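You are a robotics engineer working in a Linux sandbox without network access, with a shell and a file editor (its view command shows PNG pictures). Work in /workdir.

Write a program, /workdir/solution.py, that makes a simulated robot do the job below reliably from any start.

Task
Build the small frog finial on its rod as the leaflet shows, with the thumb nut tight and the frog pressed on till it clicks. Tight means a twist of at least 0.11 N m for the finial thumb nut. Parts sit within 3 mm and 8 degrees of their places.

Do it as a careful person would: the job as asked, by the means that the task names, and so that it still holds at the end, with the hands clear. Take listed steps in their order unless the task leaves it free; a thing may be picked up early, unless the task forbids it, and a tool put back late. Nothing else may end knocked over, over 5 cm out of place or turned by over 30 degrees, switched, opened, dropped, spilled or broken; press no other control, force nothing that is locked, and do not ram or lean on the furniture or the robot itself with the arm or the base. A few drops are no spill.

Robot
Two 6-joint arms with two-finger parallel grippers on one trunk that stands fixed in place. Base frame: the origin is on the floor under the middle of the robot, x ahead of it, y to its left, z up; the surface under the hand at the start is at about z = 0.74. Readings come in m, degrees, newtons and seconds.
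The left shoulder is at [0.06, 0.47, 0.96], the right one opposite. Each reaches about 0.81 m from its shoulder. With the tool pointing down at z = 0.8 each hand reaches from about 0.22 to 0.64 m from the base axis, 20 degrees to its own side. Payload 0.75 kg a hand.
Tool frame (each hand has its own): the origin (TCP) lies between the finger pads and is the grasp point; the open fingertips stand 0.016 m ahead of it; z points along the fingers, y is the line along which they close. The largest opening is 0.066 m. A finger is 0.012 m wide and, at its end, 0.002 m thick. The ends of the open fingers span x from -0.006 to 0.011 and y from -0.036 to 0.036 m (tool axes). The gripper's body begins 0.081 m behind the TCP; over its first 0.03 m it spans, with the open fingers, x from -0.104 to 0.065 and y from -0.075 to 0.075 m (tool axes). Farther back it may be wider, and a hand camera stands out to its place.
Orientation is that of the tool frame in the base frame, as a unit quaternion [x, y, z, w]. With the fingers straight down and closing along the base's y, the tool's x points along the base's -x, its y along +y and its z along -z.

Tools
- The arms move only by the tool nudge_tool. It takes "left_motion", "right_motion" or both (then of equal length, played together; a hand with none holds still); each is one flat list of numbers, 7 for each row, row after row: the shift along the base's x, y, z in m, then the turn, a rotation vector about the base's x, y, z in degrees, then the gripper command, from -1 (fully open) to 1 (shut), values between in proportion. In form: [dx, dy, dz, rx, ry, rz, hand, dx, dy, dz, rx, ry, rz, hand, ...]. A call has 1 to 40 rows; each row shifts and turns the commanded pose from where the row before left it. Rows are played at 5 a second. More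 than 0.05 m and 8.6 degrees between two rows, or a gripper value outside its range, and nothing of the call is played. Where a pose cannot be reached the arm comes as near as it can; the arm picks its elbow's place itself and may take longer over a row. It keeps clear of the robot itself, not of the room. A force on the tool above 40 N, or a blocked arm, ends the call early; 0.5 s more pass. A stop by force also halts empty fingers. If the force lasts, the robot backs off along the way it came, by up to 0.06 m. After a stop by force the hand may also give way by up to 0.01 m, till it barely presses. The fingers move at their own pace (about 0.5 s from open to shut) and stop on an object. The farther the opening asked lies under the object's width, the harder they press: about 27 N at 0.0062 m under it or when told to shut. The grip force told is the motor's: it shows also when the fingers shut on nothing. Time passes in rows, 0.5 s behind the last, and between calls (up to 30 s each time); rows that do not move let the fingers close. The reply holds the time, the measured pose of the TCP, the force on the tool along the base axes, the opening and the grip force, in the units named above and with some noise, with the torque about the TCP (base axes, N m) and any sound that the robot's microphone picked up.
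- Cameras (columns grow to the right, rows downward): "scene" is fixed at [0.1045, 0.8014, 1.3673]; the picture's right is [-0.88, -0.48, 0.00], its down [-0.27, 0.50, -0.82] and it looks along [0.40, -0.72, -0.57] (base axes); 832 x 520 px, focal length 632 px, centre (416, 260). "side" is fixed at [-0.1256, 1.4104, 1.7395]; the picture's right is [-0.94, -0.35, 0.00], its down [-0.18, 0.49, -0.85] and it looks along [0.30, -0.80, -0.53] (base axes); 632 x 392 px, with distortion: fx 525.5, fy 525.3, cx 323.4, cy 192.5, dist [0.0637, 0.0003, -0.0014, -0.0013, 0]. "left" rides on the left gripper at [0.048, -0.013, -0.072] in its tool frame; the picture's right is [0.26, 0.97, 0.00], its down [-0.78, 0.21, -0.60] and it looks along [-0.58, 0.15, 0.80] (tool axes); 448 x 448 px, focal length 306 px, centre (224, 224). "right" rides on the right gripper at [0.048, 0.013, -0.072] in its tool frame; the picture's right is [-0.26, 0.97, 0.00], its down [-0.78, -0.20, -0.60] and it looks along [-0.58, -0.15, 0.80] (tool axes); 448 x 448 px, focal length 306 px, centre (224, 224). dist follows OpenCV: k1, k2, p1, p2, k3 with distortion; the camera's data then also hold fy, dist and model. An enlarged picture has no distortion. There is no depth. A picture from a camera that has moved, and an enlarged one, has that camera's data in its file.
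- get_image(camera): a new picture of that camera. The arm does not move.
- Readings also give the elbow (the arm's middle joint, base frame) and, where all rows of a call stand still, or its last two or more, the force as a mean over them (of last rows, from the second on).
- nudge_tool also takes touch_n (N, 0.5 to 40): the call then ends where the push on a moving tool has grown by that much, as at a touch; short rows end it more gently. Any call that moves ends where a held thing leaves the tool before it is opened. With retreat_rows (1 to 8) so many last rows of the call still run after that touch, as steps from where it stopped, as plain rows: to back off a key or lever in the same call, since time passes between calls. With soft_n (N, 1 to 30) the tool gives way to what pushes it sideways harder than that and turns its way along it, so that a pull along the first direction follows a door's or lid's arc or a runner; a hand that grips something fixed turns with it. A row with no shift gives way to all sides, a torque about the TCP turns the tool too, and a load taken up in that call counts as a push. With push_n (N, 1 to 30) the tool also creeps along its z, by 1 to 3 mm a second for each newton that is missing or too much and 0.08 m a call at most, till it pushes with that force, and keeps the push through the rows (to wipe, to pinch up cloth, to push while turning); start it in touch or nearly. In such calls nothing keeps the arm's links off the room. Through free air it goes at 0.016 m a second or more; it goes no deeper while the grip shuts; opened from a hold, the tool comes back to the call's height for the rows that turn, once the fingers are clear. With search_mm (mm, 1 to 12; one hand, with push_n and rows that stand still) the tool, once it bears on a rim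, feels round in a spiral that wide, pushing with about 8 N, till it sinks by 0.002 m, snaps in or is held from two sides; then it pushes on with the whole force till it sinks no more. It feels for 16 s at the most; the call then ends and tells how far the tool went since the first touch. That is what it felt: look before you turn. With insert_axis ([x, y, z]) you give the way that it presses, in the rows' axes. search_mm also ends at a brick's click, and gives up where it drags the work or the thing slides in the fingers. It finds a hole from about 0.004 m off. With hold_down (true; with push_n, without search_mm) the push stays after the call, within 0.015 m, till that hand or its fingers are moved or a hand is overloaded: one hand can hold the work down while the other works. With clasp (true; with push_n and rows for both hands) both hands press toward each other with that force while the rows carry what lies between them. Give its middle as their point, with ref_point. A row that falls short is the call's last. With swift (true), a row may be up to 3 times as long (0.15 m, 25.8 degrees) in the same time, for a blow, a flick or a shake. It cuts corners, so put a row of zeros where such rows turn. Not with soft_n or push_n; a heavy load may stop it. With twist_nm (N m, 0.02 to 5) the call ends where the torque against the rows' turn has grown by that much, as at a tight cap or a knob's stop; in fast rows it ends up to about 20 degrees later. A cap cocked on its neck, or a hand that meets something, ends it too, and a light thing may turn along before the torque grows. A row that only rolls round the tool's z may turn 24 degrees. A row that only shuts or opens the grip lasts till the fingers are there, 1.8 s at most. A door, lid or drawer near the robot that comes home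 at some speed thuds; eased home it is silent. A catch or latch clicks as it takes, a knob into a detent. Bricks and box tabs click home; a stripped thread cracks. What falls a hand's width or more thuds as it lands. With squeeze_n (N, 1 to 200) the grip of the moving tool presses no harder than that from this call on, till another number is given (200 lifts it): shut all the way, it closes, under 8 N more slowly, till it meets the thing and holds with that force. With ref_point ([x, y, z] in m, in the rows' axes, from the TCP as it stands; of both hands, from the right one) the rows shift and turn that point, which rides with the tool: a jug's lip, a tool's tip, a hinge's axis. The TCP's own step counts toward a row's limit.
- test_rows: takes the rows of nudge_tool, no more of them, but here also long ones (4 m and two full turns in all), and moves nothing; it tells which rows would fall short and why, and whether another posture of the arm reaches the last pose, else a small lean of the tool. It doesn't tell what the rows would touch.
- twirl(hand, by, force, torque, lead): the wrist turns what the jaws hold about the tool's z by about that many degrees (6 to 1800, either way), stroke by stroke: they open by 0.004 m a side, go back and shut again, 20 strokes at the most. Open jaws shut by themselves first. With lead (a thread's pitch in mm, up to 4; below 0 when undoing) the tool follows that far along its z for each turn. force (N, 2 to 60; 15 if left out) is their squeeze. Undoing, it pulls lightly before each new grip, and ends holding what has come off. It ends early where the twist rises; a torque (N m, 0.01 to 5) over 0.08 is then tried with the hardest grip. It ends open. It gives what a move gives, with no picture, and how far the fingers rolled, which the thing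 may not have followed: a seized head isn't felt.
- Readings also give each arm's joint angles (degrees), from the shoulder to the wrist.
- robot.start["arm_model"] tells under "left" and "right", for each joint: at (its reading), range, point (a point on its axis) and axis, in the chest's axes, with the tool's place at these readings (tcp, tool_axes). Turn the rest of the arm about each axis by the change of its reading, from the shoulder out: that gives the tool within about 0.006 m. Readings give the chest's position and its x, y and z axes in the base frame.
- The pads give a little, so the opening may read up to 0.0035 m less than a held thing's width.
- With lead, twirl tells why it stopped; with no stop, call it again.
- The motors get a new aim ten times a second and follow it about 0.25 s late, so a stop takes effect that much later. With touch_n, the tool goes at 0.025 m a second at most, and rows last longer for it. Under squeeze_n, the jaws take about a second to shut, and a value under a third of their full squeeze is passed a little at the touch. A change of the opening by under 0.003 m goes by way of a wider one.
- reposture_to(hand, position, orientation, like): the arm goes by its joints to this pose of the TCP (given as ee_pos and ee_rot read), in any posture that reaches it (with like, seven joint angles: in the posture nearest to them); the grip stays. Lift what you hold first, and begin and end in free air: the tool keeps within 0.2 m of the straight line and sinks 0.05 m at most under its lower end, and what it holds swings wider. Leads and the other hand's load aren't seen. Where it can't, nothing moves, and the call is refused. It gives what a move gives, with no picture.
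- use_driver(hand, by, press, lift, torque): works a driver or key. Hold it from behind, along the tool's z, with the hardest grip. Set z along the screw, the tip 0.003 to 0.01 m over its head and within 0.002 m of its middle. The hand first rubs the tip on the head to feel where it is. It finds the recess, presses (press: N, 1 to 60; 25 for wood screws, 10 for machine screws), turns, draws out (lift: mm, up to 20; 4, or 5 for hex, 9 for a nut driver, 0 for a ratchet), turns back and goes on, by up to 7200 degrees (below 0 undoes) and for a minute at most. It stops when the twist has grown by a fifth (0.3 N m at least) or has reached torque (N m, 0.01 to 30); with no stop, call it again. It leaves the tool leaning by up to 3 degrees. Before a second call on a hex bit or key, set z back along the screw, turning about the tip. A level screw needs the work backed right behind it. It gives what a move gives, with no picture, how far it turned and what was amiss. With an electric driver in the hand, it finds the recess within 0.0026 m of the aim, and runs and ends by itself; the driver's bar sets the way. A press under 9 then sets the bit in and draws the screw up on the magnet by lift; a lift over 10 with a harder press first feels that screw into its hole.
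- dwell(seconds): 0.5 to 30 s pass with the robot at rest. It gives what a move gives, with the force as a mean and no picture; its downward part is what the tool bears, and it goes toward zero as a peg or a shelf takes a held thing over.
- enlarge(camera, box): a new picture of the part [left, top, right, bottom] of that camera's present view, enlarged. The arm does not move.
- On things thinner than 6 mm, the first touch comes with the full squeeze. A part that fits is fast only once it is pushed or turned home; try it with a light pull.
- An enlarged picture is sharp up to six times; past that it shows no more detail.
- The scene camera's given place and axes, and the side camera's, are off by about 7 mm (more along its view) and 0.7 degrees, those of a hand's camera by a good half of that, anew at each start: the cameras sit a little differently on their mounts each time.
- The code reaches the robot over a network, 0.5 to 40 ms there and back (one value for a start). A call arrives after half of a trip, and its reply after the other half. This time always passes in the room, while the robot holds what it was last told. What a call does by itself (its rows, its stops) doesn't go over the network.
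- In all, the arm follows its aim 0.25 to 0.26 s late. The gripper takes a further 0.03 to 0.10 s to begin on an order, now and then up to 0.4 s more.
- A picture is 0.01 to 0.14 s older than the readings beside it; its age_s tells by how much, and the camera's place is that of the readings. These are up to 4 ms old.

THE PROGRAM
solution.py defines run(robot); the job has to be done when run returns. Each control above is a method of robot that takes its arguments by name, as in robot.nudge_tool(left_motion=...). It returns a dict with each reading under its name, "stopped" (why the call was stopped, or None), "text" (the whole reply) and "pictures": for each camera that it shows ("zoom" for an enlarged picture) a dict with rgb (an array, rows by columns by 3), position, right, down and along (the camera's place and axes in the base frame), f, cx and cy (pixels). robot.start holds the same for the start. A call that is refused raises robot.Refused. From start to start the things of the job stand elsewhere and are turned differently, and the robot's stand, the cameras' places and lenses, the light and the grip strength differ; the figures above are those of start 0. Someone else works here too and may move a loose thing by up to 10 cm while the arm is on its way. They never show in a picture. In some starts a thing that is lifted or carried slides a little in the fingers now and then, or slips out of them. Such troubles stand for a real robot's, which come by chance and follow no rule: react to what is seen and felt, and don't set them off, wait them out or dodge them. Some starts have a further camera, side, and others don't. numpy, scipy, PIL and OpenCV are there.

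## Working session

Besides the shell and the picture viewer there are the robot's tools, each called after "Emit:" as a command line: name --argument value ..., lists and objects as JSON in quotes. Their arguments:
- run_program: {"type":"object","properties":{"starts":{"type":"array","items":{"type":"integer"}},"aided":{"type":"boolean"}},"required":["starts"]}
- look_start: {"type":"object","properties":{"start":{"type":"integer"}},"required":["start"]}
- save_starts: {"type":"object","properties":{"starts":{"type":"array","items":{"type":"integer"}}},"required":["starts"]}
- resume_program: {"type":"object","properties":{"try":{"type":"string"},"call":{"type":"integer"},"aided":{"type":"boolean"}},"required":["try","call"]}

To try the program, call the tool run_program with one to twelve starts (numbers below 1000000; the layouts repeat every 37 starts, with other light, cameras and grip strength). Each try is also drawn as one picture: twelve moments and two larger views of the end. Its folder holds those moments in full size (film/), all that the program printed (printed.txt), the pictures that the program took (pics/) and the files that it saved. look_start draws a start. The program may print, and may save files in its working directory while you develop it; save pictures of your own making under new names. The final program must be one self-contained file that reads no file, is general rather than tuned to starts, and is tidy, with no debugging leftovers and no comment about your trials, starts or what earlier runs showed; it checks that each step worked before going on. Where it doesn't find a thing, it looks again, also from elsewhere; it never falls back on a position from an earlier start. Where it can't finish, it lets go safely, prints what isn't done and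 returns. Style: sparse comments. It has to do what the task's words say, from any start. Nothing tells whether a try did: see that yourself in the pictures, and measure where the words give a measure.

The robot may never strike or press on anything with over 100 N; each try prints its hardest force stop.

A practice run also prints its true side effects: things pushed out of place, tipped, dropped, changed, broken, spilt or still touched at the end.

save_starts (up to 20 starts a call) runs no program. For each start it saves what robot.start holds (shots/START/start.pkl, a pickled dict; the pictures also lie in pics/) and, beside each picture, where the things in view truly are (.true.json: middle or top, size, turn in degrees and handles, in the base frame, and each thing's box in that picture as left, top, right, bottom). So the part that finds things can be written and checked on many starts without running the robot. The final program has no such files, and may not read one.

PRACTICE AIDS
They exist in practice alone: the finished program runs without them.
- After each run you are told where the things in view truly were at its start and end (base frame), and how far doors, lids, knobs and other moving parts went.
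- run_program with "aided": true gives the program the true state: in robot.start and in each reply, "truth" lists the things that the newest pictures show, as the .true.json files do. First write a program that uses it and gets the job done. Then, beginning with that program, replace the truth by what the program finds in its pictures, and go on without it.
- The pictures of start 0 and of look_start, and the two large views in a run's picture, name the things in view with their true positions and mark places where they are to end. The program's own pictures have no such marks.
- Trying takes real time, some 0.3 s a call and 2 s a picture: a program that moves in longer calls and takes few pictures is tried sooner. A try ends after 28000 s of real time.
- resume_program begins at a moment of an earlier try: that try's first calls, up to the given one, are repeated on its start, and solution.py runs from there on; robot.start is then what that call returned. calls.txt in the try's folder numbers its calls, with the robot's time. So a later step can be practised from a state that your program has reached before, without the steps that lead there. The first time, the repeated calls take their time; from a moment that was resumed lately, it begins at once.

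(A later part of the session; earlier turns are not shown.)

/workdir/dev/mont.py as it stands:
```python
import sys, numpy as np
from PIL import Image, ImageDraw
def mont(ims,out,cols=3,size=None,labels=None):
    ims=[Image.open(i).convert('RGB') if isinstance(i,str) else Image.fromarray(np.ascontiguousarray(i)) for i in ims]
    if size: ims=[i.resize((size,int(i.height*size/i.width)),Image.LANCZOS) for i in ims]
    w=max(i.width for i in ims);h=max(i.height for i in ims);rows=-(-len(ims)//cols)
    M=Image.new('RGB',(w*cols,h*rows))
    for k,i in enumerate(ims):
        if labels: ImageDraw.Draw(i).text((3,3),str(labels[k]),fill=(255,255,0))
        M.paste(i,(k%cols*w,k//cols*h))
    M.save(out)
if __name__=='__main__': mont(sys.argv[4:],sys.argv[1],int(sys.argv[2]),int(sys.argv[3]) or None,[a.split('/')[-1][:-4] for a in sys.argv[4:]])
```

```bash
cd /workdir; cat src/d_arm.py src/e_fingers.py
```

```text
class Trouble(Exception):
    pass


class Arm:
    """One arm. Poses are true ones in the board's frame; a filter fed by the grid maps readings to them."""

    def __init__(self, rig, name):
        self.rig, self.name, self.side = rig, name, SIDE[name]
        start = rig.robot.start
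        self.kin = Kinematics(np.add(start["chest position"], start["arm_model"][name]["point"][1]))
        self.command = self.reading()
        self.grip = -1.0
        self.mount = inv(self.reading()) @ View(start["pictures"][name]).read
        self.eye = self.mount.copy()
        self.origin = np.array([0.46, 0.0, 0.0])
        self.errors = np.zeros(18)
        spread = [0.03, 0.03, 0.005, 0.004, 0.004, 0.03] + [0.012] * 3 + [0.04] * 3 + [0.004] * 3 + [0.008] * 3
        self.doubt = np.diag(np.square(spread))
        self.fixes, self.fixed_at, self.grey = 0, self.q(), None
        self.lag = np.radians([[-0.25, -1.5, -0.8, -0.3, -0.6, -0.2], [0.25, 0.5, 0.5, 0.3, 0.4, 0.2]])

    def value(self, key):
        return self.rig.state[f"{self.name}_{key}"]

    def reading(self):
        return pose(self.value("ee_pos"), Rotation.from_quat(self.value("ee_rot")).as_matrix())

    def q(self):
        return self.kin.joints(self.reading())

    def camera_at(self, q, errors=None):
        x = self.errors if errors is None else errors
        return (pose(x[:3], turn(x[3:6])) @ pose(-self.origin) @ self.kin.forward(q + x[6:12])
                @ pose(x[12:15], turn(x[15:])) @ self.mount)

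    def tool(self, q=None):
        return self.camera_at(self.q() if q is None else q) @ inv(self.eye)

    def joints_for(self, T):
        x = self.errors
        flange = (pose(self.origin) @ inv(pose(x[:3], turn(x[3:6]))) @ T @ self.eye @ inv(self.mount)
                  @ inv(pose(x[12:15], turn(x[15:]))))
        return self.kin.joints(flange) - x[6:12]

    def shoulder(self):
        return apply(pose(self.errors[:3], turn(self.errors[3:6])), self.kin.shoulder - self.origin)

    def heading(self, point):
        d = np.asarray(point)[:2] - self.shoulder()[:2]
        return np.arctan2(d[1], d[0])

    def reaches(self, T):
        q = self.joints_for(T)
        return bool(np.all((q > LIMITS[0]) & (q < LIMITS[1])))

    def view(self, picture):
        view = View(picture)
        view.q = self.kin.joints(view.read @ inv(self.mount))
        view.T, view.arm, view.gap = self.camera_at(view.q), self, self.value("finger_gap")
        view.grey, view.fixed = self.grey, False
        return view

    def look(self):
        view = self.view(self.rig.robot.get_image(camera=self.name)["pictures"][self.name])
        self.locate(view)
        return view

    def locate(self, view):
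        """Correct the arm's model by the grid in this view."""
        self.last_view = view
        grey = board_colour(view)
        if grey is None:
            return
        view.grey = grey
        found = fit_grid(view, 7.5 if self.fixes < 1 else 4.5 if self.fixes < 4 else 1.5)
        if found is None:
            return
        T, info = found
        travel = min(norm(view.q - self.fixed_at), 1.0) + 0.05
        doubt = self.doubt + np.diag(np.r_[np.zeros(12), [0.0004] * 3, [0.001] * 3] ** 2) * travel
        noise = 0.5 * inv(info + np.eye(6)) + np.diag(np.r_[[5e-5] * 3, [2e-4] * 3] ** 2)
        x = self.errors
        for _ in range(3):
            at = self.camera_at(view.q, x)
            H = np.array([difference(self.camera_at(view.q, x + e), at) / 1e-5 for e in np.eye(18) * 1e-5]).T
            miss = difference(T, at) + H @ (x - self.errors)
            weight = inv(H @ doubt @ H.T + noise)
            x = self.errors + doubt @ H.T @ weight @ miss
        view.miss = miss, miss @ weight @ miss
        if miss @ weight @ miss > 150:
            return
        self.errors, self.doubt = x, doubt - doubt @ H.T @ weight @ H @ doubt
        self.fixes, self.fixed_at, self.grey = self.fixes + 1, view.q, grey
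        view.T, view.fixed = self.camera_at(view.q), True

    def play(self, poses, rest=0, **options):
        """Send commanded poses (base frame) as rows; returns the last reply."""
        poses = [self.command] + list(poses)
        poses += [poses[-1]] * rest
        for first in range(0, len(poses) - 1, 40):
            part = poses[first:first + 41]
            steps = [difference(b, a) for a, b in zip(part, part[1:])]
            rows = [float(v) for d in steps for v in (*d[:3], *np.degrees(d[3:]), self.grip)]
            reply = self.rig.call("nudge_tool", **{f"{self.name}_motion": rows}, **options)
            self.command = part[-1]
            if reply["stopped"]:
                self.command = self.reading()
                break
            if "out of reach" in reply["text"]:
                self.resume()
                break
        return reply

    def resume(self):
        """After a call that fell short, make the present pose the commanded one."""
        self.command = self.reading()
        self.rig.call("reposture_to", hand=self.name, position=self.value("ee_pos"),
                      orientation=self.value("ee_rot"), like=self.value("joint angles"))

    def path(self, start, T, speed):
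        """Joint angles that take the tool straight from start to T, easing in and out."""
        q0, q1 = self.joints_for(start), self.joints_for(T)
        n = int(max(norm(T[:3, 3] - start[:3, 3]) / (speed / 5), np.abs(q1 - q0).max() / 0.09) * 1.4) + 1
        path = [q0]
        for s in np.linspace(0, 1, n + 1)[1:]:
            s -= 0.4 * np.sin(2 * np.pi * s) / (2 * np.pi)
            axes = self.tool(q0 + s * (q1 - q0))[:3, :3]
            path.append(self.joints_for(pose(start[:3, 3] + s * (T[:3, 3] - start[:3, 3]), axes)))
        return path

    def glide(self, T, speed=0.15, rest=1, **options):
        return self.follow(self.path(self.tool(), T, speed), rest, **options)

    def follow(self, path, rest=1, free=True, **options):
        """Go along the path, with each joint's command led by the lag that its friction gives."""
        lead, way = self.kin.joints(self.command) - path[0], np.zeros(6, int)
        anchor, poses = path[0], [self.command]
        for q in path[1:]:
            moving = np.abs(q - anchor) > STILL
            way = np.where(moving, np.sign(q - anchor), way).astype(int)
            anchor = np.where(moving, q, anchor)
            lead = np.where(way == 0, lead, self.lag[(way + 1) // 2, range(6)])
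            goal = self.kin.forward(np.clip(np.where(way == 0, path[0], q) + lead, *(LIMITS + [[-0.07], [0.05]])))
            step = difference(goal, poses[-1])
            parts = int(max(norm(step[:3]) / 0.048, norm(step[3:]) / 0.145)) + 1
            poses += [moved(poses[-1], step * (k + 1) / parts) for k in range(parts)]
        reply = self.play(poses[1:], rest, **options)
        if free and not reply["stopped"]:
            lag = self.kin.joints(self.command) - self.q()
            for j in np.nonzero(way)[0]:
                self.lag[(way[j] + 1) // 2, j] = np.clip(lag[j], -0.06, 0.06)
        return reply

    def settle(self, T, point=np.zeros(3), across=0.0008, along=0.002, tries=5):
        """Glide until that point of the tool is where T puts it; returns what is left."""
        for _ in range(tries):
            miss = apply(self.tool(), point) - apply(T, point)
            if norm(miss[:2]) < across and abs(miss[2]) < along and norm(difference(self.tool(), T)[3:]) < 0.03:
                break
            self.glide(T, 0.05)
        return apply(self.tool(), point) - apply(T, point)

    def set_gap(self, gap, **options):
        self.grip = float(np.clip(1 - 2 * gap / 0.066, -1, 1))
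        return self.play([], 2, **options)


STILL = np.radians([0.02, 0.06, 0.04, 0.15, 0.08, 0.5])


class Rig:
    def __init__(self, robot):
        self.robot, self.state = robot, robot.start
        self.arms = {name: Arm(self, name) for name in SIDE}

    def call(self, control, **arguments):
        self.state = getattr(self.robot, control)(**arguments)
        return self.state


TIP = np.array([0.0032, 0.0, 0.0146])


def finger_corners(gap, side, back):
    """Section of a finger, so far behind its tip: inner near, inner far, outer far, outer near corner."""
    near, far = 0.005 + 0.186 * back, -0.005 - 0.361 * back
    inner, outer = gap / 2 - 0.0002 + 0.1 * back, gap / 2 + 0.0016 + 0.466 * back
    return TIP + [[x, side * y, -back] for x, y in ((near, inner), (far, inner), (far, outer), (near, outer))]


def calibrate_fingers(arm, views):
    """Place the hand's camera against its open fingers, which stay dark while the ground behind them changes."""
    view = views[0]
    image = cv2.GaussianBlur(np.mean([v.rgb.mean(2) for v in views], 0), (0, 0), 0.6)
    starts, ends, middles = [], [], []
    for side in (1, -1):
        tip, back = finger_corners(view.gap, side, 0), finger_corners(view.gap, side, 0.03)
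        for a, b, n in ((tip[0], tip[1], 12), (tip[1], back[1], 24), (tip[3], back[3], 24)):
            t = np.linspace(0.1, 0.9, n)[:, None]
            starts += [a + t * (b - a)]
            ends += [a + (t + 0.01) * (b - a)]
            middles += [np.tile((tip.mean(0) + back.mean(0)) / 2, (n, 1))]
    starts, ends, middles = map(np.vstack, (starts, ends, middles))
    first = pose(arm.mount[:3, 3], turn(arm.errors[15:]) @ arm.mount[:3, :3])
    uv = view.project(starts, first)
    normal = unit(view.project(ends, first) - uv) @ [[0, 1], [-1, 0]]
    normal *= np.sign(((uv - view.project(middles, first)) * normal).sum(1))[:, None]
    shifts = np.mgrid[-11:12, -11:12, -11:12].reshape(3, -1).T * 0.001
    uv = view.project(starts[::3] - shifts[:, None], first)
    contrast = np.log(sample(image, uv + 3 * normal[::3]) + 8) - np.log(sample(image, uv - 3 * normal[::3]) + 8)
    x = np.r_[shifts[np.minimum(contrast, 0.7).mean(1).argmax()], 0, 0, 0]
    for reach in (5, 3, 2):
        uv, steps = view.project(starts, moved(first, x)), np.arange(-reach, reach + 0.01, 0.1)
        at = uv[:, None] + steps[:, None] * normal[:, None]
        slope = sample(image, at + 0.7 * normal[:, None]) - sample(image, at - 0.7 * normal[:, None])
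        edge = uv + steps[slope.argmax(1), None] * normal
        fit = least_squares(lambda x: np.r_[((view.project(starts, moved(first, x)) - edge) * normal).sum(1), x[3:] / 0.005],
                            x, loss="soft_l1", f_scale=0.3, x_scale=[0.001] * 3 + [0.01] * 3)
        x = fit.x
    if np.percentile(np.abs(fit.fun), 80) > 0.8:
        raise Trouble(f"the {arm.name} hand's fingers were not made out in its pictures")
    arm.eye = moved(first, x)
    return x, np.percentile(np.abs(fit.fun), 80)
```

```bash
cd /workdir; cat src/f_parts.py src/g_fit.py src/h_room.py src/i_find.py
```

```text
ANGLES = np.linspace(0, 2 * np.pi, 72, endpoint=False)


def ring(radius, z):
    return np.c_[radius * np.cos(ANGLES), radius * np.sin(ANGLES), np.full(len(ANGLES), z)]


def within(polygon, uv):
    """How far the points lie inside a convex polygon (below zero: outside)."""
    edge = unit(np.roll(polygon, -1, 0) - polygon)
    depth = edge[:, 0] * (uv[:, None, 1] - polygon[:, 1]) - edge[:, 1] * (uv[:, None, 0] - polygon[:, 0])
    return depth.min(1)


def hull(uv):
    return cv2.convexHull(uv.astype(np.float32), returnPoints=False)[:, 0]


def finger_polygons(view):
    if not hasattr(view, "fingers"):
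        view.fingers = []
        for side in (1, -1):
            uv = view.project(np.vstack([finger_corners(view.gap, side, b) for b in (0, 0.06)]), view.arm.eye)
            view.fingers.append(uv[hull(uv)])
    return view.fingers


def in_sight(view, uv, margin=2.0):
    seen = view.inside(uv, margin + 1)
    for polygon in finger_polygons(view) + view.covers:
        seen &= within(polygon, uv) < -margin * view.f / 306
    return seen


def shadow(shape, T, view):
    uv = view.project(apply(T, shape.cloud))
    return uv[hull(uv)]


class Turned:
    """A turned part: convex pieces, each a list of (radius, height) in mm, with a bore of that radius."""

    def __init__(self, name, colour, bore, *pieces):
        self.name, self.colour, self.bore = name, colour, bore / 1000
        pieces = [np.array(piece) / 1000 for piece in pieces]
        self.radius, self.height = np.vstack(pieces).max(0)
        self.pieces = [np.vstack([ring(*rz) for rz in piece]) for piece in pieces]
        self.cloud = np.vstack(self.pieces)

    def outline(self, T, view, count=100):
        """Points on the silhouette, in the part's frame, and their outward normals in the picture."""
        polygons, found = [], []
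        for piece in self.pieces:
            uv = view.project(apply(T, piece))
            corners = hull(uv)
            polygons.append(uv[corners])
            corners = np.r_[corners, corners[0]]
            way = np.r_[0, np.cumsum(norm(np.diff(uv[corners], axis=0), axis=1))]
            at = (np.arange(count) + 0.5) / count * way[-1]
            points = np.array([np.interp(at, way, piece[corners, k]) for k in range(3)]).T
            uv = view.project(apply(T, points))
            found.append((points, unit(np.roll(uv, -1, 0) - np.roll(uv, 1, 0)) @ [[0, -1], [1, 0]], uv))
        for k, (points, normals, uv) in enumerate(found):
            free = np.all([within(p, uv) < 0 for j, p in enumerate(polygons) if j != k] + [np.ones(count, bool)], 0)
            found[k] = points[free], normals[free]
        return tuple(np.vstack(column) for column in zip(*found))

    def rim(self, T, view):
        """The same for the bore's upper rim."""
        points = ring(self.bore, self.height)[::2]
        uv = view.project(apply(T, points))
        normals = unit(np.roll(uv, -1, 0) - np.roll(uv, 1, 0)) @ [[0, -1], [1, 0]]
        normals *= np.sign(((uv.mean(0) - uv) * normals).sum(1))[:, None]
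        facing = unit(view.T[:3, 3] - apply(T, [0, 0, self.height])) @ T[:3, 2]
        keep = len(points) if self.bore and facing > 0.3 else 0
        return points[:keep], normals[:keep]

    def edges(self, T, view):
        return tuple(np.vstack(column) for column in zip(self.outline(T, view), self.rim(T, view)))


class Figure:
    """A mirror-symmetric figure of rounded limbs, each from one ball (x, y, z, radius in mm) to another."""

    def __init__(self, name, colour, *limbs):
        self.name, self.colour, self.bore = name, colour, 0.0
        half = np.vstack([np.linspace(limb[:4], limb[4:], 7) for limb in limbs]) / 1000
        balls = np.vstack([half, half * [1, -1, 1, 1]])
        self.centres, self.radii = balls[:, :3], balls[:, 3]
        spokes = unit(np.array(list(itertools.product((-1, 0, 1), repeat=3))))
        self.cloud = (self.centres[::3, None] + self.radii[::3, None, None] * spokes).reshape(-1, 3)
        self.cloud[:, 2] = np.maximum(self.cloud[:, 2], 0)
        self.radius, self.height = norm(self.cloud[:, :2], axis=1).max(), self.cloud[:, 2].max()

    def edges(self, T, view):
        camera = apply(inv(T), view.T[:3, 3])
        sight = unit(self.centres - camera)
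        u = unit(np.cross(sight, [0.3, 0.5, 0.1]))
        out = u[:, None] * np.cos(ANGLES[::3, None]) + np.cross(sight, u)[:, None] * np.sin(ANGLES[::3, None])
        points = (self.centres[:, None] + self.radii[:, None, None] * out).reshape(-1, 3)
        gap = norm(self.centres - camera, axis=1) ** 2 - (unit(points - camera) @ (self.centres - camera).T) ** 2
        free = np.all(gap > (self.radii - 0.00005) ** 2, 1) & (points[:, 2] > 0)
        points, out = points[free], out.reshape(-1, 3)[free]
        uv = view.project(apply(T, points))
        kept = np.unique(np.round(uv * norm(camera) / view.f / 0.0016), axis=0, return_index=True)[1]
        return points[kept], unit(view.project(apply(T, points + 0.0002 * out)) - uv)[kept]


SPHERE = [(np.sqrt(28 ** 2 - (z - 25) ** 2), z) for z in 25 + 28 * np.sin(np.linspace(-1.104, 1.104, 17))]
PLINTH = Turned("plinth disc", "cream", 4.5, [(28, 0), (29, 1), (29, 8.4), (27.6, 9.8), (24.3, 12)])
SPOOL = Turned("waisted spool", "green", 4.5, [(22, 0), (23, 1), (23, 5), (14.5, 11)],
               [(13.2, 11), (13.2, 19)], [(14.5, 19), (23, 25), (23, 29), (22, 30)])
BEAD = Turned("bead ring", "blue", 4.5, [(14, 0), (17, 1.7), (18, 3.3), (18, 6.7), (17, 8.3), (14, 10)])
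CUP = Turned("flared cup", "orange", 4.5, [(15, 0), (22, 7), (22, 15), (21, 16)])
BALL = Turned("finial ball", "green", 4.5, SPHERE)
COLLAR = Turned("neck collar", "cream", 4.5, [(16, 0), (17, 1), (17, 9), (12, 14)])
NUT = Turned("thumb nut", "brass", 4.2, [(12.3, 0), (13.3, 1), (13.3, 10), (12, 11)])
PAD = Turned("lily pad", "teal", 3.5, [(24, 0), (29, 2), (29, 7.5), (27.5, 8.7), (20, 9)])
FOOT = Turned("foot", "green", 0, [(53, 0), (54.8, 1.8), (54.8, 11), (52.6, 12.7)],
              [(4, 20), (4, 156), (3, 158)], [(3, 158), (3, 182.7), (1.7, 184.6)])
FROG = Figure("frog", "green",
              (-7.5, -0.5, 10.2, 13.0, 2.8, 0.7, 21.5, 12.2), (3.6, 0.4, 27.5, 10.7, 14.5, 0.0, 29.3, 6.5),
              (8.5, 5.0, 32.9, 4.4, 8.1, 6.9, 36.0, 4.6), (-13.8, 10.9, 7.0, 6.9, -0.9, 17.7, 10.6, 5.5),
              (-0.2, 18.3, 9.9, 3.8, -10.4, 16.6, 3.0, 4.0), (-9.5, 17.4, 2.4, 2.8, 5.2, 19.9, 1.6, 2.4),
              (7.6, 9.6, 19.1, 4.8, 13.4, 10.7, 5.5, 3.0), (13.7, 12.0, 2.0, 1.2, 20.2, 15.0, 1.5, 1.6),
              (14.5, 10.0, 2.6, 1.2, 19.9, 11.0, 1.4, 1.9), (13.7, 9.0, 2.0, 1.0, 20.4, 6.9, 1.5, 1.4),
              (-9.8, 0.0, 7.7, 10.0, -12.5, 9.2, 8.0, 7.8), (4.9, 0.4, 17.2, 9.3, 5.7, 6.1, 19.2, 7.7))


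CONTRAST = np.array([[0.35, 0.35, 0.35], [1, -1, 0], [0, -1, 1]], np.float32).T


def contour(shape, T, view):
    points, normals = shape.edges(T, view)
    seen = in_sight(view, view.project(apply(T, points)))
    return points[seen], normals[seen]


def search_shape(shape, T, views, span):
    """The shift of T within span, along each axis, that lays the shape's contour best on edges."""
    step = 1.6 * min(norm(v.T[:3, 3] - T[:3, 3]) / v.f for v in views)
    axes = [np.linspace(-s, s, 2 * int(min(s / step, 30 if span[2] == 0 else 10)) + 1) for s in span]
    shifts = np.array(np.meshgrid(*[a - a.mean() for a in axes])).reshape(3, -1).T
    score = -0.5 * np.sum(np.square(shifts / (np.array(span) + 1e-9)), 1)
    for view in views:
        points, normals = contour(shape, T, view)
        if len(points):
            uv = view.project(apply(T, points[::2]) + shifts[:, None])
            across, along = (norm(sample(view.soft, uv + d) - sample(view.soft, uv - d), axis=2)
                             for d in (1.5 * normals[::2], 1.5 * normals[::2] @ [[0, 1], [-1, 0]]))
            score += ((across - along) / (across + along + 0.12)).sum(1)
    return pose(T[:3, 3] + shifts[score.argmax()], T[:3, :3])


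def nearest_edges(view, uv, normals, reach):
    """Offset along each normal to the likeliest edge, and that edge's clearness from 0 to 1."""
    steps = np.arange(-reach - 1, reach + 1.1, 0.25)
    profile = sample(view.rgb, uv[:, None] + steps[:, None] * normals[:, None])
    slope = norm((profile[:, 6:] - profile[:, :-6]) @ CONTRAST, axis=2) / (profile.mean((1, 2))[:, None] + 15)
    slope = cv2.GaussianBlur(slope, (7, 1), 1.5)
    low, peak, high, steps = slope[:, :-2], slope[:, 1:-1], slope[:, 2:], steps[4:-4]
    clear = np.where((peak > low) & (peak >= high), peak ** 2 / (peak ** 2 + 0.07 ** 2), 0)
    best = np.arange(len(uv)), np.argmax(clear * peak ** 0.3 * np.exp(-np.square(steps / reach)), 1)
    fine = 0.125 * (high - low)[best] / np.maximum((2 * peak - low - high)[best], 1e-6)
    return steps[best[1]] + np.clip(fine, -0.25, 0.25), clear[best]


def fit_shape(shape, T, views, spread, span=None):
    """Pose of the shape by its edges, moved from T as far as spread allows; and the share of edges met."""
    first, spread = T, np.maximum(spread, 1e-7)
    if span is not None:
        T = search_shape(shape, T, views, span)
    for reach in (4, 3, 3, 2, 2, 2):
        rows = []
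        for view in views:
            points, normals = contour(shape, T, view)
            if len(points):
                uv = view.project(apply(T, points))
                J = [((view.project(apply(moved(T, e), points)) - uv) * normals).sum(1) / 1e-5 for e in np.eye(6) * 1e-5]
                rows.append(np.column_stack([*J, *nearest_edges(view, uv, normals, reach)]))
        if sum(map(len, rows)) < 20:
            return T, 0.0
        rows = np.vstack(rows)
        J, offset, clear = rows[:, :6] * spread, rows[:, 6], rows[:, 7]
        gone, x = difference(T, first) / spread, np.zeros(6)
        for _ in range(4):
            w = clear / (1 + np.square((offset - J @ x) / (0.3 * reach))) ** 2
            x = np.linalg.solve(J.T @ (J * w[:, None]) + np.eye(6), J.T @ (w * offset) - gone)
        T = moved(T, x * spread)
    return T, float(np.mean(clear * np.exp(-np.square(offset - J @ x))))


def block(*spans):
    axes = [np.linspace(a, b, int((b - a) / 0.015) + 2) for a, b in spans]
    return np.array(np.meshgrid(*axes)).reshape(3, -1).T


PALM = np.vstack([block((-0.03, 0.03), (-0.075, 0.075), (-0.11, -0.081)),
                  block((-0.112, -0.03), (-0.024, 0.024), (-0.125, -0.092)),
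                  block((0.03, 0.07), (-0.035, 0.035), (-0.1, -0.067))])
LINK_RADIUS = 0.038


def apart(points, posts):
    """Least distance of the points from upright cylinders given as x, y, radius, top."""
    side = norm(points[:, None, :2] - posts[:, :2], axis=2) - posts[:, 2]
    return np.hypot(np.maximum(side, 0), np.maximum(points[:, None, 2] - posts[:, 3], 0)).min()


def room(arm, T, gap, posts, load=None):
    """How far the arm, with its tool at T, and what it holds stay from the posts, the board and the leaflet."""
    fingers = [finger_corners(gap, side, back) for side in (1, -1) for back in np.arange(0, 0.09, 0.012)]
    fingers = apply(T, np.vstack(fingers + ([] if load is None else [load])))
    palm, wrist = apply(T, PALM), apply(T, [0, 0, -HAND])
    q = arm.joints_for(T)
    elbow = arm.shoulder() + UPPER * (about(2, q[0]) @ about(1, q[1] + KINK))[:, 2]
    links = np.vstack([np.linspace(apply(T, [0, 0, -0.13]), wrist, 5), np.linspace(wrist, elbow, 16)])
    leaflet = np.min(0.2 + 0.5 * (palm[:, 2] - BOARD_Z) - palm[:, 0])
    return min(apart(fingers, posts), apart(palm, posts) - 0.005, apart(links, posts) - LINK_RADIUS,
               palm[:, 2].min() - BOARD_Z, leaflet)


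def strain(arm, T):
    """A cost that grows as the joints near their limits, and is infinite beyond them."""
    q = arm.joints_for(T)
    spare = np.minimum(q - LIMITS[0], LIMITS[1] - q)
    return np.inf if spare.min() < 0 else np.sum(np.maximum(1 - spare / 0.2, 0) ** 2) + 0.1 * abs(q[3]) + 0.05 * abs(q[5])


def overhead(arm, T, height):
    """T at that height or more, drawn towards the shoulder until it is in reach."""
    T = raised(T, max(height - T[2, 3], 0))
    back = unit((arm.shoulder() - T[:3, 3]) * [1, 1, 0])
    for _ in range(30):
        if arm.joints_for(T)[2] > LIMITS[0, 2] + 0.1:
            break
        T = pose(T[:3, 3] + 0.01 * back, T[:3, :3])
    return T


def route(arm, goal, posts, load=None):
    """Poses to pass on a free way to the goal."""
    start, gap = arm.tool(), arm.value("finger_gap")
    need = min(0.025, *(room(arm, T, gap, posts, load) - 0.004 for T in (start, goal)))
    best = -1, None
    for height in (0.0, 0.88, 1.0, 1.04):
        a, b = overhead(arm, start, height), overhead(arm, goal, height)
        heading = arm.heading((a[:3, 3] + b[:3, 3]) / 2)
        home = pose(np.r_[(arm.shoulder() + about(2, heading) @ [0.38, 0, 0])[:2], max(height, 0.9)], tool_axes(heading))
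        for via in ([a], [b], [a, b], [a, home, b]):
            stops = [start] + [T for T in via if min(norm(T - start), norm(T - goal)) > 0.001] + [goal]
            path = [q for T0, T1 in zip(stops, stops[1:]) for q in arm.path(T0, T1, 0.15)[1:]]
            if np.all((np.array(path) > LIMITS[0] - 0.1) & (np.array(path) < LIMITS[1] + 0.03)):
                free = min(room(arm, arm.tool(q), gap, posts, load) for q in path)
                if free >= need:
                    return stops[1:]
                best = max(best, (free, stops[1:]), key=lambda option: option[0])
    if best[0] < 0.5 * need:
        raise Trouble(f"no free way was found for the {arm.name} arm")
    return best[1]


def centre_board(arm, views):
    """The grid repeats, so shift the arm's frame by whole cells until the board's grey fills its outline."""
    views = [view for view in views if view.fixed]
    if not views:
        raise Trouble(f"the {arm.name} hand did not make out the board")
    x, y = np.mgrid[-0.32:0.321:0.01, -0.545:0.546:0.01]
    points = np.c_[x.ravel(), y.ravel(), np.full(x.size, BOARD_Z)]
    votes, looks = np.zeros(x.size), np.zeros(x.size)
    for view in views:
        uv = view.project(points)
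        seen = in_sight(view, uv, 8) & (norm(points - view.T[:3, 3], axis=1) < 0.6)
        off = norm(tint(sample(view.logs, uv) - view.grey), axis=1)
        votes += seen * np.clip((0.13 - off) / 0.05, -1, 1)
        looks += seen
    shifts = CELL * np.array(list(itertools.product(range(-3, 4), range(-4, 5))))
    scores = [np.sum((votes / np.maximum(looks, 1))[np.all(np.abs(points[:, :2] - s) < BOARD_HALF, 1)]) for s in shifts]
    shift = shifts[np.argmax(scores)]
    arm.errors = arm.errors - np.r_[shift, np.zeros(16)]
    for view in views:
        view.T = pose(view.T[:3, 3] - np.r_[shift, 0], view.T[:3, :3])
    note("board", shift, np.sort(scores)[-3:])
```

```bash
cd /workdir; cat src/j_job.py; cat dev/common.py; cat tmp/t5.py; cat dev/b.sh
```

```text
ORDER = [PLINTH, SPOOL, BEAD, CUP, BALL, COLLAR, NUT, PAD, FROG]
SEAT = dict(zip(ORDER, BOARD_Z + 0.02 + np.cumsum([0] + [part.height for part in ORDER[:-1]])))
ROD_TOP = BOARD_Z + FOOT.height
GRIP_LEVEL = {SPOOL: 0.027, CUP: 0.011, BALL: 0.025, FROG: 0.0106}
PAD_POINT = np.array([0.003, 0.0, 0.0095])
OPEN = 0.066
STATIONS = [(-0.16, 0.1, 0.0, 0.0), (-0.16, 0.33, 0.0, 0.0), (-0.05, 0.2, 1.2, 0.0),
            (-0.02, 0.26, 0.3, -0.2), (-0.04, 0.1, -0.4, 0.0), (-0.08, 0.26, -1.3, 0.3)]
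TILTS = np.radians(np.arange(0, 46, 2.5))


def grip_on(part, place, heading, tilt):
    """The tool's pose with its pads on the part's widest band and its fingertips just off the board."""
    axes = tool_axes(heading, tilt)
    level = max(GRIP_LEVEL.get(part, 0), 0.001 + 0.0051 * (np.cos(tilt) + np.sin(tilt)))
    return pose(apply(place, [-0.0009 * (part is FROG), 0, level]) - axes @ PAD_POINT, axes)


def opening(part):
    return min(2 * part.radius + 0.016, OPEN)


class Job:
    def __init__(self, robot):
        self.rig = Rig(robot)
        self.arms = list(self.rig.arms.values())
        self.places, self.built = {}, []

    def posts(self, *but):
        posts = [(*T[:2, 3], part.radius, T[2, 3] + part.height) for part, T in self.places.items()
                 if part is not FOOT and part not in but]
        if FOOT in self.places:
            axis = self.places[FOOT][:2, 3]
            posts += [(*axis, FOOT.radius, SEAT[PLINTH])] + [(*axis, 0.004, ROD_TOP)] * (FOOT not in but)
            posts += [(*axis, part.radius, SEAT[part] + part.height) for part in self.built if FOOT not in but]
            return np.array(posts)
        return np.array([(0, 0, 1, ROD_TOP)])

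    def travel(self, arm, goal, load=None, but=()):
        for other in self.arms:
            if other is not arm:
                self.park(other)
        for T in route(arm, goal, self.posts(*but), load):
            if arm.glide(T)["stopped"]:
                raise Trouble(f"the {arm.name} arm was stopped on its way: {self.rig.state['stopped']}")

    def park(self, arm):
        point = arm.shoulder() + [0.27, -0.03 * arm.side, 0.1]
        if norm(arm.tool()[:3, 3] - point) > 0.04:
            for T in route(arm, pose(point, tool_axes(arm.heading(point))), self.posts()):
                arm.glide(T)

    def survey(self, arm, stations):
        views = []
        for x, y, heading, tilt in stations:
            T = pose([x, y * arm.side, 1.01], tool_axes(heading * arm.side, tilt))
            self.travel(arm, overhead(arm, T, 0))
            views.append(arm.look())
        return views

    def get_bearings(self):
        """Tie both arms to the board, and their cameras to their fingers."""
        for arm in self.arms:
            arm.locate(arm.view(self.rig.robot.start["pictures"][arm.name]))
        views = []
        for arm in self.arms:
            own = self.survey(arm, STATIONS[:3])
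            centre_board(arm, own)
            own += self.survey(arm, STATIONS[3:])
            centre_board(arm, own)
            calibrate_fingers(arm, own)
            views += own
        return views

    def on_rod(self, z, yaw=0.0):
        return pose([*self.places[FOOT][:2, 3], z], about(2, yaw))

    def lowest(self, part, tilt):
        """How far down the rod the part can be carried before the rod's tip nears the palm."""
        grip = grip_on(part, np.eye(4), 0, tilt)
        return max(SEAT[part], ROD_TOP - apply(grip, PAD_POINT)[2] - (0.074 + PAD_POINT[2]) / np.cos(tilt))

    def threading(self, part, arm, tilt):
        """Cost and heading of the best way to bring the part over the rod with that tilt."""
        ahead = arm.heading(self.on_rod(0)[:3, 3])
        return min((sum(strain(arm, grip_on(part, self.on_rod(z), heading, tilt))
                        for z in (ROD_TOP + 0.012, self.lowest(part, tilt))), heading)
                   for heading in ahead + np.radians([0, -20, 20, -40, 40]))

    def gripping(self, part, place, arm, tilt, headings):
        """Cost and heading of the best grip from the board with that tilt."""
        best, posts = (np.inf, 0.0), self.posts(part)
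        for heading in headings:
            T = grip_on(part, place, heading, tilt)
            cost = strain(arm, T)
            if cost < best[0]:
                cost += strain(arm, raised(T, 0.065))
            if cost < best[0]:
                free = room(arm, T, opening(part), posts)
                cost += np.inf if free < 0.006 else 3 * max(1 - free / 0.025, 0) ** 2
                best = min(best, (cost, heading))
        return best

    def headings(self, part, place, arm):
        if part is FROG:
            return turn_of(place[:3, :3])[2] + np.array([0, np.pi])
        return arm.heading(place[:3, 3]) + np.radians(np.arange(-165, 166, 15))

    def plan(self, part, place):
        """Cost, arm, tilt and heading of the best grip from which the part can go straight onto the rod."""
        best = np.inf, None, 0.0, 0.0
        for arm, tilt in itertools.product(self.arms, TILTS[TILTS < 0.62]):
            cost = 3 * tilt
            if cost < best[0]:
                cost += self.threading(part, arm, tilt)[0]
            if cost < best[0]:
                more, heading = self.gripping(part, place, arm, tilt, self.headings(part, place, arm))
                if cost + more < best[0]:
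                    best = cost + more, arm, tilt, heading
        return best

    def refit(self, part, view, span=0.008):
        """Update the part's place on the board from a close view; False where it is not there."""
        T, share = fit_shape(part, self.places[part], [view], [span, span, 0, 0, 0, 0.2 * (part is FROG)], [span, span, 0])
        note("refit", part.name, view, part, T, share, difference(T, self.places[part]) * 1e3)
        if share > 0.42:
            self.places[part] = T
        return share > 0.42

    def pick(self, part, arm, tilt, heading):
        """Returns the part's pose in the tool frame, or None where it was not got."""
        def grip():
            return grip_on(part, self.places[part], heading, tilt)

        self.travel(arm, raised(grip(), 0.065))
        if not self.refit(part, arm.look()):
            return None
        arm.grip = 1 - 2 * opening(part) / OPEN
        above = part.height + 0.006 - (apply(grip(), TIP)[2] - BOARD_Z)
        arm.glide(raised(grip(), above), 0.06)
        if not self.refit(part, arm.look(), 0.004):
            return None
        arm.settle(raised(grip(), above), across=0.0012, along=0.004, tries=3)
        arm.glide(raised(grip(), 0.004), 0.03)
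        miss = arm.settle(grip(), PAD_POINT, across=0.0015, along=0.0012, tries=3)
        place = self.places[part]
        arm.set_gap(0)
        held = inv(arm.tool()) @ place
        held[1, 3] = 0
        note("gripped", miss * 1e3, arm.value("finger_gap"))
        arm.glide(raised(grip(), 0.065), 0.08)
        return self.in_hand(part, arm, held, arm.look())

    def in_hand(self, part, arm, held, view):
        tool = view.T @ inv(arm.eye)
        T, share = fit_shape(part, tool @ held, [view], [0.003] * 3 + [0.03] * 3, [0.005] * 3)
        note("in hand", part.name, view, part, T, share, difference(T, tool @ held) * 1e3)
        view.covers.append(shadow(part, T, view))
        return inv(tool) @ T if share > 0.45 else None

    def over_rod(self, held, axes, z):
        """The tool's pose near those axes that has the held part upright on the rod's axis at height z."""
        axes = turn(np.cross(axes @ held[:3, 2], UP)) @ axes
        return pose(self.on_rod(z)[:3, 3] - axes @ held[:3, 3], axes)

    def see_foot(self, arm):
        axis = self.on_rod(BOARD_Z + 0.05)[:3, 3]
        axes = tool_axes(arm.heading(axis))
        self.travel(arm, pose(axis - axes @ (arm.eye[:3, 3] + 0.3 * unit(TIP - arm.eye[:3, 3])), axes))
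        view = arm.look()
        view.covers += [shadow(part, self.on_rod(SEAT[part]), view) for part in self.built]
        self.refit(FOOT, view)
        view.covers = []
        return view

    def thread(self, part, arm, tilt, held):
        axes = tool_axes(self.threading(part, arm, tilt)[1], tilt)
        self.travel(arm, self.over_rod(held, axes, ROD_TOP + 0.022), apply(held, part.cloud[::5]))
        held = self.in_hand(part, arm, held, arm.look())
        for attempt in range(4):
            for z in (0.022, 0.013, 0.006):
                arm.glide(self.over_rod(held, axes, ROD_TOP + z), 0.04)
                note("   hover", (arm.tool() @ held - self.on_rod(ROD_TOP))[:3, 3] * 1e3)
            miss = arm.settle(self.over_rod(held, axes, ROD_TOP + 0.004), held[:3, 3], across=0.0006, along=0.003, tries=3)
            view = arm.look()
            held = self.in_hand(part, arm, held, view)
            note("   hover", (arm.tool() @ held - self.on_rod(ROD_TOP))[:3, 3] * 1e3)
            if norm((arm.tool() @ held - self.on_rod(0))[:2, 3]) < 0.001:
                break
        return axes, held

import pickle
np.set_printoptions(suppress=True,linewidth=170,precision=2)
KEEP=[]
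def keep(tag,v,**k):
    KEEP.append(dict(tag=tag,rgb=v.rgb.astype(np.uint8),f=v.f,c=v.c,T=v.T,gap=v.gap,arm=v.arm.name,fixed=v.fixed,grey=v.grey,eye=v.arm.eye,mount=v.arm.mount,tools={n:a.tool() for n,a in v.arm.rig.arms.items()},**k)); return v
def dump(): pickle.dump(KEEP,open('keep.pkl','wb'))
def park0(a):
    a.glide(pose([*a.tool()[:2,3],max(1.02,a.tool()[2,3])],a.tool()[:3,:3]))
    p=a.shoulder()+[.27,-.05*a.side,.1]; a.glide(pose(p,tool_axes(a.heading(p))))
def boot(robot):
    rig=Rig(robot)
    truth={t['name']:t for t in robot.start['truth']}
    B=np.array(truth['finial project board']['centre'])*[1,1,0]
    for a in rig.arms.values():
        a.origin=B.copy(); v=a.view(robot.start['pictures'][a.name]); a.locate(v); keep('start',v)
    for a in rig.arms.values(): park0(a)
    for a in rig.arms.values():
        vs=[]
        for p,hd,tilt,roll in (((-.13,.25,1.05),0,0,0),((-.13,.05,1.05),0,0,0),((-.1,.15,1.0),-.8,.3,0),((-.05,.1,1.0),-.7,0,-.8),((0,.25,1.0),-.5,-.2,1.2)):
            a.glide(pose(np.multiply(p,[1,a.side,1]),tool_axes(hd*a.side,tilt,roll*a.side))); vs.append(keep('survey',a.look()))
        print('fingers',calibrate_fingers(a,vs),a.errors[12:])
        park0(a)
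    yaw=np.mean([a.errors[5] for a in rig.arms.values()])
    rig.toW=lambda c: about(2,yaw)@(np.array(c)-B)
    rig.truth=truth
    return rig
def aim(a,target,dist,heading,tilt,roll=0):
    R=tool_axes(heading,tilt,roll); return pose(np.asarray(target)-R@(a.eye[:3,3]+a.eye[:3,2]*dist),R)

def settle(a,T,n=4,tol=.0008):
    for i in range(n):
        a.glide(T); e=difference(a.tool(),T)
        if norm(e[:2])<tol and abs(e[2])<2*tol: break
    return e*1e3
def up(T,dz): return moved(T,np.r_[0,0,dz,0,0,0])
def grasp_pose(a,xy,tipz,tilt,roll=0):
    R=tool_axes(a.heading(xy),tilt,roll); return pose(np.r_[xy[:2],BOARD_Z+tipz]-R@TIP,R)
TIPZ={'plinth disc':.002,'waisted spool':.02,'bead ring':.0015,'flared cup':.004,'finial ball':.019,'neck collar':.002,'lily pad':.0015,'finial thumb nut':.002,'little frog':.003}
def from_dir(a,target,dist,azimuth,polar):
    """camera looks at target along azimuth, polar angle from straight down"""
    R=tool_axes(azimuth,polar-0.64)@about(2,0.26*a.side)
    return pose(np.asarray(target)-R@(a.eye[:3,3]+a.eye[:3,2]*dist),R)
def bodyclear(T,rod):
    P=apply(T,[[x,y,z] for x in(-.104,-.05,0,.075) for y in(-.075,0,.075) for z in(-.06,-.11,-.2)]+[[0,0,0]])
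    d=norm(P[:,:2]-rod[:2],axis=1); return np.min(np.where(P[:,2]<.97,d,1))
_call=Rig.call
def call2(self,control,**k):
    r=_call(self,control,**k)
    if hasattr(self,'truth'):
        for t in r.get('truth') or []: self.truth[t['name']]=t
    return r
Rig.call=call2
def say(a,tag):
    s=a.rig.state; extra=[l for l in s['text'].split('\n') if not l.startswith(('left_','right_','chest','time','left joints','right joints'))]
    print(tag,'t',s['time'],'tcp',a.tool()[:3,3]*1e3,'lag',difference(a.reading(),a.command)[:3]*1e3,'F',s.get(a.name+'_mean force',a.value('wrist_force')),'M',a.value('wrist_torque'),'gap',a.value('finger_gap'),a.value('grasp_force'),s['stopped'],extra)
def cmd(a,d,n=1,rest=2,**o):
    return a.play([moved(a.command,np.r_[d,0,0,0]*(k+1)/n) for k in range(n)],rest,**o)

def zoom(self, points, margin=0.15):
    uv = View.project(self.last_view, points, self.camera_at(self.q()))
    size = self.last_view.size
    half = np.clip(np.ptp(uv, axis=0).max() * (0.5 + margin), size[0] / 12, size[0] / 2)
    middle = np.clip((uv.min(0) + uv.max(0)) / 2, half, size - half)
    box = [int(v) for v in np.r_[middle - half, middle + half]]
    return self.view(self.rig.robot.enlarge(camera=self.name, box=box)["pictures"]["zoom"])

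Arm.zoom=zoom
NOTES=[]
def note(tag,*a):
    out=[]
    for i,x in enumerate(a):
        if isinstance(x,View):
            keep(tag,x,part=a[i+1].name,P=a[i+2],covers=x.covers); out.append(f'[{len(KEEP)-1} {"fix" if x.fixed else "NOFIX"} {np.round(getattr(x,"miss",[np.zeros(6)])[0][:3]*1e3,1)}]')
        elif isinstance(x,(Turned,Figure)) or (isinstance(x,np.ndarray) and x.shape==(4,4)): pass
        elif isinstance(x,(float,np.floating)): out.append(round(float(x),4))
        else: out.append(x)
    print(tag,*out)
TRUE={'plinth disc':PLINTH,'waisted spool':SPOOL,'bead ring':BEAD,'flared cup':CUP,'finial ball':BALL,'neck collar':COLLAR,'finial thumb nut':NUT,'lily pad':PAD,'weighted finial foot':FOOT,'little frog':FROG}
def tplace(J,P):
    t=J.rig.truth[next(n for n in TRUE if TRUE[n] is P)]
    return pose([*J.rig.toW(t['centre'])[:2],BOARD_Z],about(2,np.radians(t['yaw']-90)))
def bootjob(robot):
    J=Job(robot); J.rig.truth={t['name']:t for t in robot.start['truth']}
    for v in J.get_bearings(): keep('survey',v)
    B=np.array(J.rig.truth['finial project board']['centre'])*[1,1,0]; yaw=np.mean([a.errors[5] for a in J.arms]); J.B=B
    J.rig.toW=lambda c: about(2,yaw)@(np.array(c)-B)
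    for a in J.arms: print(a.name,'board centre error',(a.shoulder()-J.rig.toW(a.kin.shoulder))*1e3,a.fixes)
    for P in TRUE.values(): J.places[P]=tplace(J,P)
    return J
def shot(J,z0,z1):
    p=J.rig.robot.start['pictures']['scene']; v=View(p); B=J.B; c=J.places[FOOT][:3,3]*[1,1,0]+B
    uv=v.project([c+[0,0,z0],c+[0,0,z1]]); m=uv.mean(0); h=max(np.ptp(uv,axis=0).max()*.6,45)
    r=J.rig.robot.enlarge(camera='scene',box=[int(x) for x in np.clip(np.r_[m-[h*1.6,h],m+[h*1.6,h]],0,[832,520,832,520])])
_play=Arm.play
VERB=[0]
def play2(self,poses,rest=0,**o):
    t=self.rig.state['time']; poses=list(poses); r=_play(self,poses,rest,**o)
    d=difference(self.reading(),self.command)
    extra=[l for l in r['text'].split('\n') if not l.startswith(('left_','right_','chest','time','left joints','right joints'))]
    if VERB[0] or extra or norm(d[:3])>.04: print('      play',self.name[0],len(poses)+rest,round(r['time']-t,1),d[:3]*1e3,np.degrees(d[3:]),'q',np.degrees(self.q()).round(1),'cmd',np.degrees(self.kin.joints(self.command)).round(1),extra)
    return r
Arm.play=play2
def run(robot):
  J=bootjob(robot)
  try:
    J.see_foot(min(J.arms,key=lambda a:norm(a.shoulder()-J.places[FOOT][:3,3])))
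    for P in ORDER[:7]:
        for k in range(3):
            c,a,tilt,h=J.plan(P,J.places[P]); print('==',P.name,a.name,np.degrees(tilt),c)
            held=J.pick(P,a,tilt,h)
            if held is not None: break
            a.set_gap(OPEN); a.look(); J.places[P]=tplace(J,P)
        del J.places[P]
        axes,held=J.thread(P,a,tilt,held)
        low=J.lowest(P,tilt)+.001
        if P is NUT: low=BOARD_Z+.158
        for z in [z for z in (ROD_TOP-.01,ROD_TOP-.022,ROD_TOP-.04,ROD_TOP-.065) if z>low+.004]+[low]:
            a.glide(J.over_rod(held,axes,z),.03,free=False); say(a,f'down {(a.tool()@held-J.on_rod(z))[:3,3]*1e3}')
        if P is NUT: break
        a.set_gap(opening(P)); say(a,'let go'); shot(J,.76,.96)
        J.built.append(P); a.glide(J.over_rod(held,axes,ROD_TOP+.02),.08); a.grip=-1
        v=J.see_foot(a); T,s=fit_shape(P,J.on_rod(SEAT[P]),[v],[.0005,.0005,.005,0,0,0],[0,0,.01]); note('seated',v,P,T,s,difference(T,J.on_rod(SEAT[P]))*1e3)
    for z in (.155,.152,.149):
        a.glide(J.over_rod(held,axes,BOARD_Z+z),.02,free=False); say(a,f'down {(a.tool()@held-J.on_rod(BOARD_Z))[:3,3]*1e3}')
    J.in_hand(NUT,a,held,a.look())
    pickle.dump((J.places[FOOT],held,axes,a.name,{n:(b.errors,b.doubt,b.eye,b.lag,b.origin,b.command,b.mount) for n,b in J.rig.arms.items()}),open('state.pkl','wb'))
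    for i in range(4):
        J.rig.call('twirl',hand=a.name,by=720,force=10,torque=.15,lead=1.25); say(a,'twirl'); shot(J,.88,.96)
        v=a.look(); T,s=fit_shape(NUT,J.on_rod(SEAT[NUT]+.004),[v],[.001,.001,.005,0,0,0],[0,0,.008]); note('nut',v,NUT,T,s,difference(T,J.on_rod(SEAT[NUT]))*1e3)
    a.command=a.reading(); a.set_gap(OPEN); a.glide(raised(a.tool(),.08))
  finally: dump()
#!/bin/bash
# build solution.py from src + optional test script
cd /workdir; cat src/*.py "$@" > solution.py; python3 -m py_compile solution.py
```

```bash
cd /workdir; dev/b.sh dev/common.py tmp/t5.py; cat dev/ld.py dev/kv.py
```

```text
import glob, json, pickle, sys, numpy as np
from PIL import Image
sys.path.insert(0,'/workdir/dev')
from mont import mont
for _f in sorted(glob.glob('/workdir/src/*.py')): exec(compile(open(_f).read(),_f,'exec'))
np.set_printoptions(suppress=True,linewidth=170,precision=2)
def loadpic(p):
    d=json.load(open(p[:-4]+'.json')); d['rgb']=np.array(Image.open(p).convert('RGB')); return d
def start(s): return pickle.load(open(f'/workdir/shots/{s}/start.pkl','rb'))
def truth(s):
    th={}
    for f in glob.glob(f'/workdir/shots/{s}/pics/*.true.json'):
        for t in json.load(open(f))['things']: th[t['name']]=t
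    return th
class Dummy: pass
def unkeep(path):
    out=[]
    for d in pickle.load(open(path,'rb')):
        v=View(dict(rgb=d['rgb'],f=d['f'],cx=d['c'][0],cy=d['c'][1],position=d['T'][:3,3],right=d['T'][:3,0],down=d['T'][:3,1],along=d['T'][:3,2]))
        for k in d:
            if k not in('rgb','f','c','T','arm'): setattr(v,k,d[k])
        v.arm=Dummy(); v.arm.name=d['arm']; v.arm.eye=d['eye']; v.arm.mount=d['mount']; v.arm.side=SIDE[d['arm']]; out.append(v)
    return out
def u8(v): return np.ascontiguousarray(v.rgb.astype(np.uint8))
def draw(v,items,crop=None,size=448,pad=1.3):
    """items: list of (shape,T)"""
    uvs=[v.project(apply(T,contour(s,T,v)[0])) for s,T in items]
    allp=np.vstack(uvs+[v.project([items[0][1][:3,3]])])
    if crop is None:
        c=(allp.min(0)+allp.max(0))/2; h=max(np.ptp(allp,axis=0).max()/2*pad,12)
    else: c,h=crop
    k=size/(2*h); M=np.array([[k,0,(-(c[0]-h)+.5)*k-.5],[0,k,(-(c[1]-h)+.5)*k-.5]])
    im=cv2.warpAffine(u8(v),M,(size,size),flags=cv2.INTER_CUBIC)
    for uv,col in zip(uvs,[(255,0,0),(0,255,255),(255,0,255),(255,255,0)]*5):
        for p in (uv-(c-h))*k-.5: cv2.circle(im,tuple(int(round(x*16)) for x in p),16,col,-1,cv2.LINE_AA,4)
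    return im
exec(open('dev/ld.py').read())
# usage: kv.py run idx...   (c suffix = crop)
K=unkeep(glob.glob(f'runs/{sys.argv[1]}*/keep.pkl')[0]); PN={p.name:p for p in ORDER+[FOOT]}; ims=[]
for a in sys.argv[2:]:
    v=K[int(a.rstrip('c'))]
    if hasattr(v,'P'): ims.append(draw(v,[(PN[v.part],v.P)],None if a.endswith('c') else (np.array([224,224]),224)))
    else: ims.append(u8(v))
mont(ims,'tmp/a.png',min(4,len(ims)),400,labels=sys.argv[2:])
```

Emit:
run_program --starts '[2]' --aided true

```text
start 2: the program crashed; ended at 155 s after 99 calls; force stops 0; side effects: none; picture: runs/014_start2/film.png
truly, at the start (base frame, m): weighted finial foot middle [0.408, -0.09, 0.841], turned 176.0 degrees; plinth disc middle [0.469, -0.284, 0.755], turned -108.0 degrees; waisted spool middle [0.656, 0.126, 0.764], turned -136.0 degrees; bead ring middle [0.525, 0.238, 0.754], turned -98.0 degrees; flared cup middle [0.531, -0.041, 0.757], turned -100.0 degrees; finial ball middle [0.614, -0.051, 0.774], turned -145.0 degrees; neck collar middle [0.463, -0.2, 0.756], turned -87.0 degrees; lily pad middle [0.402, 0.066, 0.753], turned 13.0 degrees; finial thumb nut middle [0.527, -0.21, 0.754], turned 78.0 degrees; little frog middle [0.566, -0.318, 0.768], turned 125.0 degrees; finial project board middle [0.515, -0.032, 0.744], turned -90.0 degrees
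truly, at the end (base frame, m): weighted finial foot middle [0.408, -0.09, 0.841], turned 176.0 degrees; plinth disc middle [0.408, -0.09, 0.775], turned -67.0 degrees; waisted spool middle [0.408, -0.09, 0.796], turned -165.0 degrees; bead ring middle [0.525, 0.238, 0.754], turned -98.0 degrees; flared cup middle [0.531, -0.041, 0.757], turned -100.0 degrees; finial ball middle [0.614, -0.051, 0.774], turned -145.0 degrees; neck collar middle [0.463, -0.2, 0.756], turned -87.0 degrees; lily pad middle [0.402, 0.066, 0.753], turned 13.0 degrees; finial thumb nut middle [0.527, -0.21, 0.754], turned 78.0 degrees; little frog middle [0.566, -0.318, 0.768], turned 125.0 degrees; finial project board middle [0.515, -0.032, 0.744], turned -90.0 degrees; finial leaflet middle [0.819, -0.035, 0.873], turned -92.0 degrees
0.91] 0.043
in hand waisted spool [22 NOFIX [0. 0. 0.]] 0.9428 [ 0.84 -0.15  0.21  7.46 -3.69  0.24]
in hand waisted spool [23 fix [-0.2  0.1  0.7]] 0.916 [ 0.03 -0.02  0.   -0.33 -0.45  0.66]
   hover [-0.41 -1.27 27.04]
   hover [0.65 1.02 5.99]
   hover [-1.35 -0.36  5.18]
in hand waisted spool [24 fix [-0.1 -0.3 -0.3]] 0.9122 [ 0.01 -0.01 -0.01 -0.15  0.28  0.57]
   hover [-2.53  2.42  1.08]
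   hover [-0.43 -1.55 23.42]
   hover [-1.41  0.23 11.16]
   hover [ 0.23 -0.84  6.43]
in hand waisted spool [25 fix [0.3 0.1 0. ]] 0.9224 [-0.01 -0.   -0.01  0.3   0.31  0.42]
   hover [ 0.02 -0.31  3.13]
down [-0.74  1.03 -4.14] t 142.0 tcp [-107.6   -54.89  958.  ] lag [-1.44  0.86 -5.04] F [1.2, -3.5, 1.2] M [0.11, 0.05, 0.01] gap 0.043 32.6 None []
down [-0.89  1.36 -1.64] t 143.1 tcp [-107.75  -54.56  948.5 ] lag [-1.44  1.26 -4.38] F [1.6, -3.7, 0.4] M [0.04, 0.08, 0.02] gap 0.043 32.8 None []
down [-0.83  0.54  4.64] t 144.7 tcp [-107.83  -55.13  936.76] lag [-1.62  0.63  3.15] F [1.0, -1.8, 1.0] M [0.09, 0.05, -0.02] gap 0.043 33.1 None []
down [-0.64  0.76  6.63] t 146.8 tcp [-107.77  -54.78  913.74] lag [-1.38  1.09  5.16] F [0.3, -1.2, 0.3] M [0.09, 0.04, -0.01] gap 0.043 32.9 None []
down [-0.58  0.19  7.48] t 150.7 tcp [-107.88  -55.02  854.56] lag [-0.93  1.26  5.99] F [2.0, -2.6, 1.7] M [0.06, 0.04, 0.02] gap 0.043 33.0 None []
let go t 151.8 tcp [-108.71  -54.83  853.19] lag [-1.73  1.46  4.59] F [0.43, -0.84, 1.36] M [0.04, 0.01, 0.0] gap 0.0624 0.0 None []
Traceback (most recent call last):
  File "solution.py", line 1063, in run
    v=J.see_foot(a); T,s=fit_shape(P,J.on_rod(SEAT[P]),[v],[.0005,.0005,.005,0,0,0],[0,0,.01]); note('seated',v,P,T,s,difference(T,J.on_rod(SEAT[P]))*1e3)
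  File "solution.py", line 919, in see_foot
    self.travel(arm, pose(axis - axes @ (arm.eye[:3, 3] + 0.3 * unit(TIP - arm.eye[:3, 3])), axes))
    ~~~~~~~~~~~^^^^^^^^^^^^^^^^^^^^^^^^^^^^^^^^^^^^^^^^^^^^^^^^^^^^^^^^^^^^^^^^^^^^^^^^^^^^^^^^^^^^
  File "solution.py", line 793, in travel
    for T in route(arm, goal, self.posts(*but), load):
             ~~~~~^^^^^^^^^^^^^^^^^^^^^^^^^^^^^^^^^^^
  File "solution.py", line 724, in route
    raise Trouble(f"no free way was found for the {arm.name} arm")
<run_path>.Trouble: no free way was found for the left arm
```

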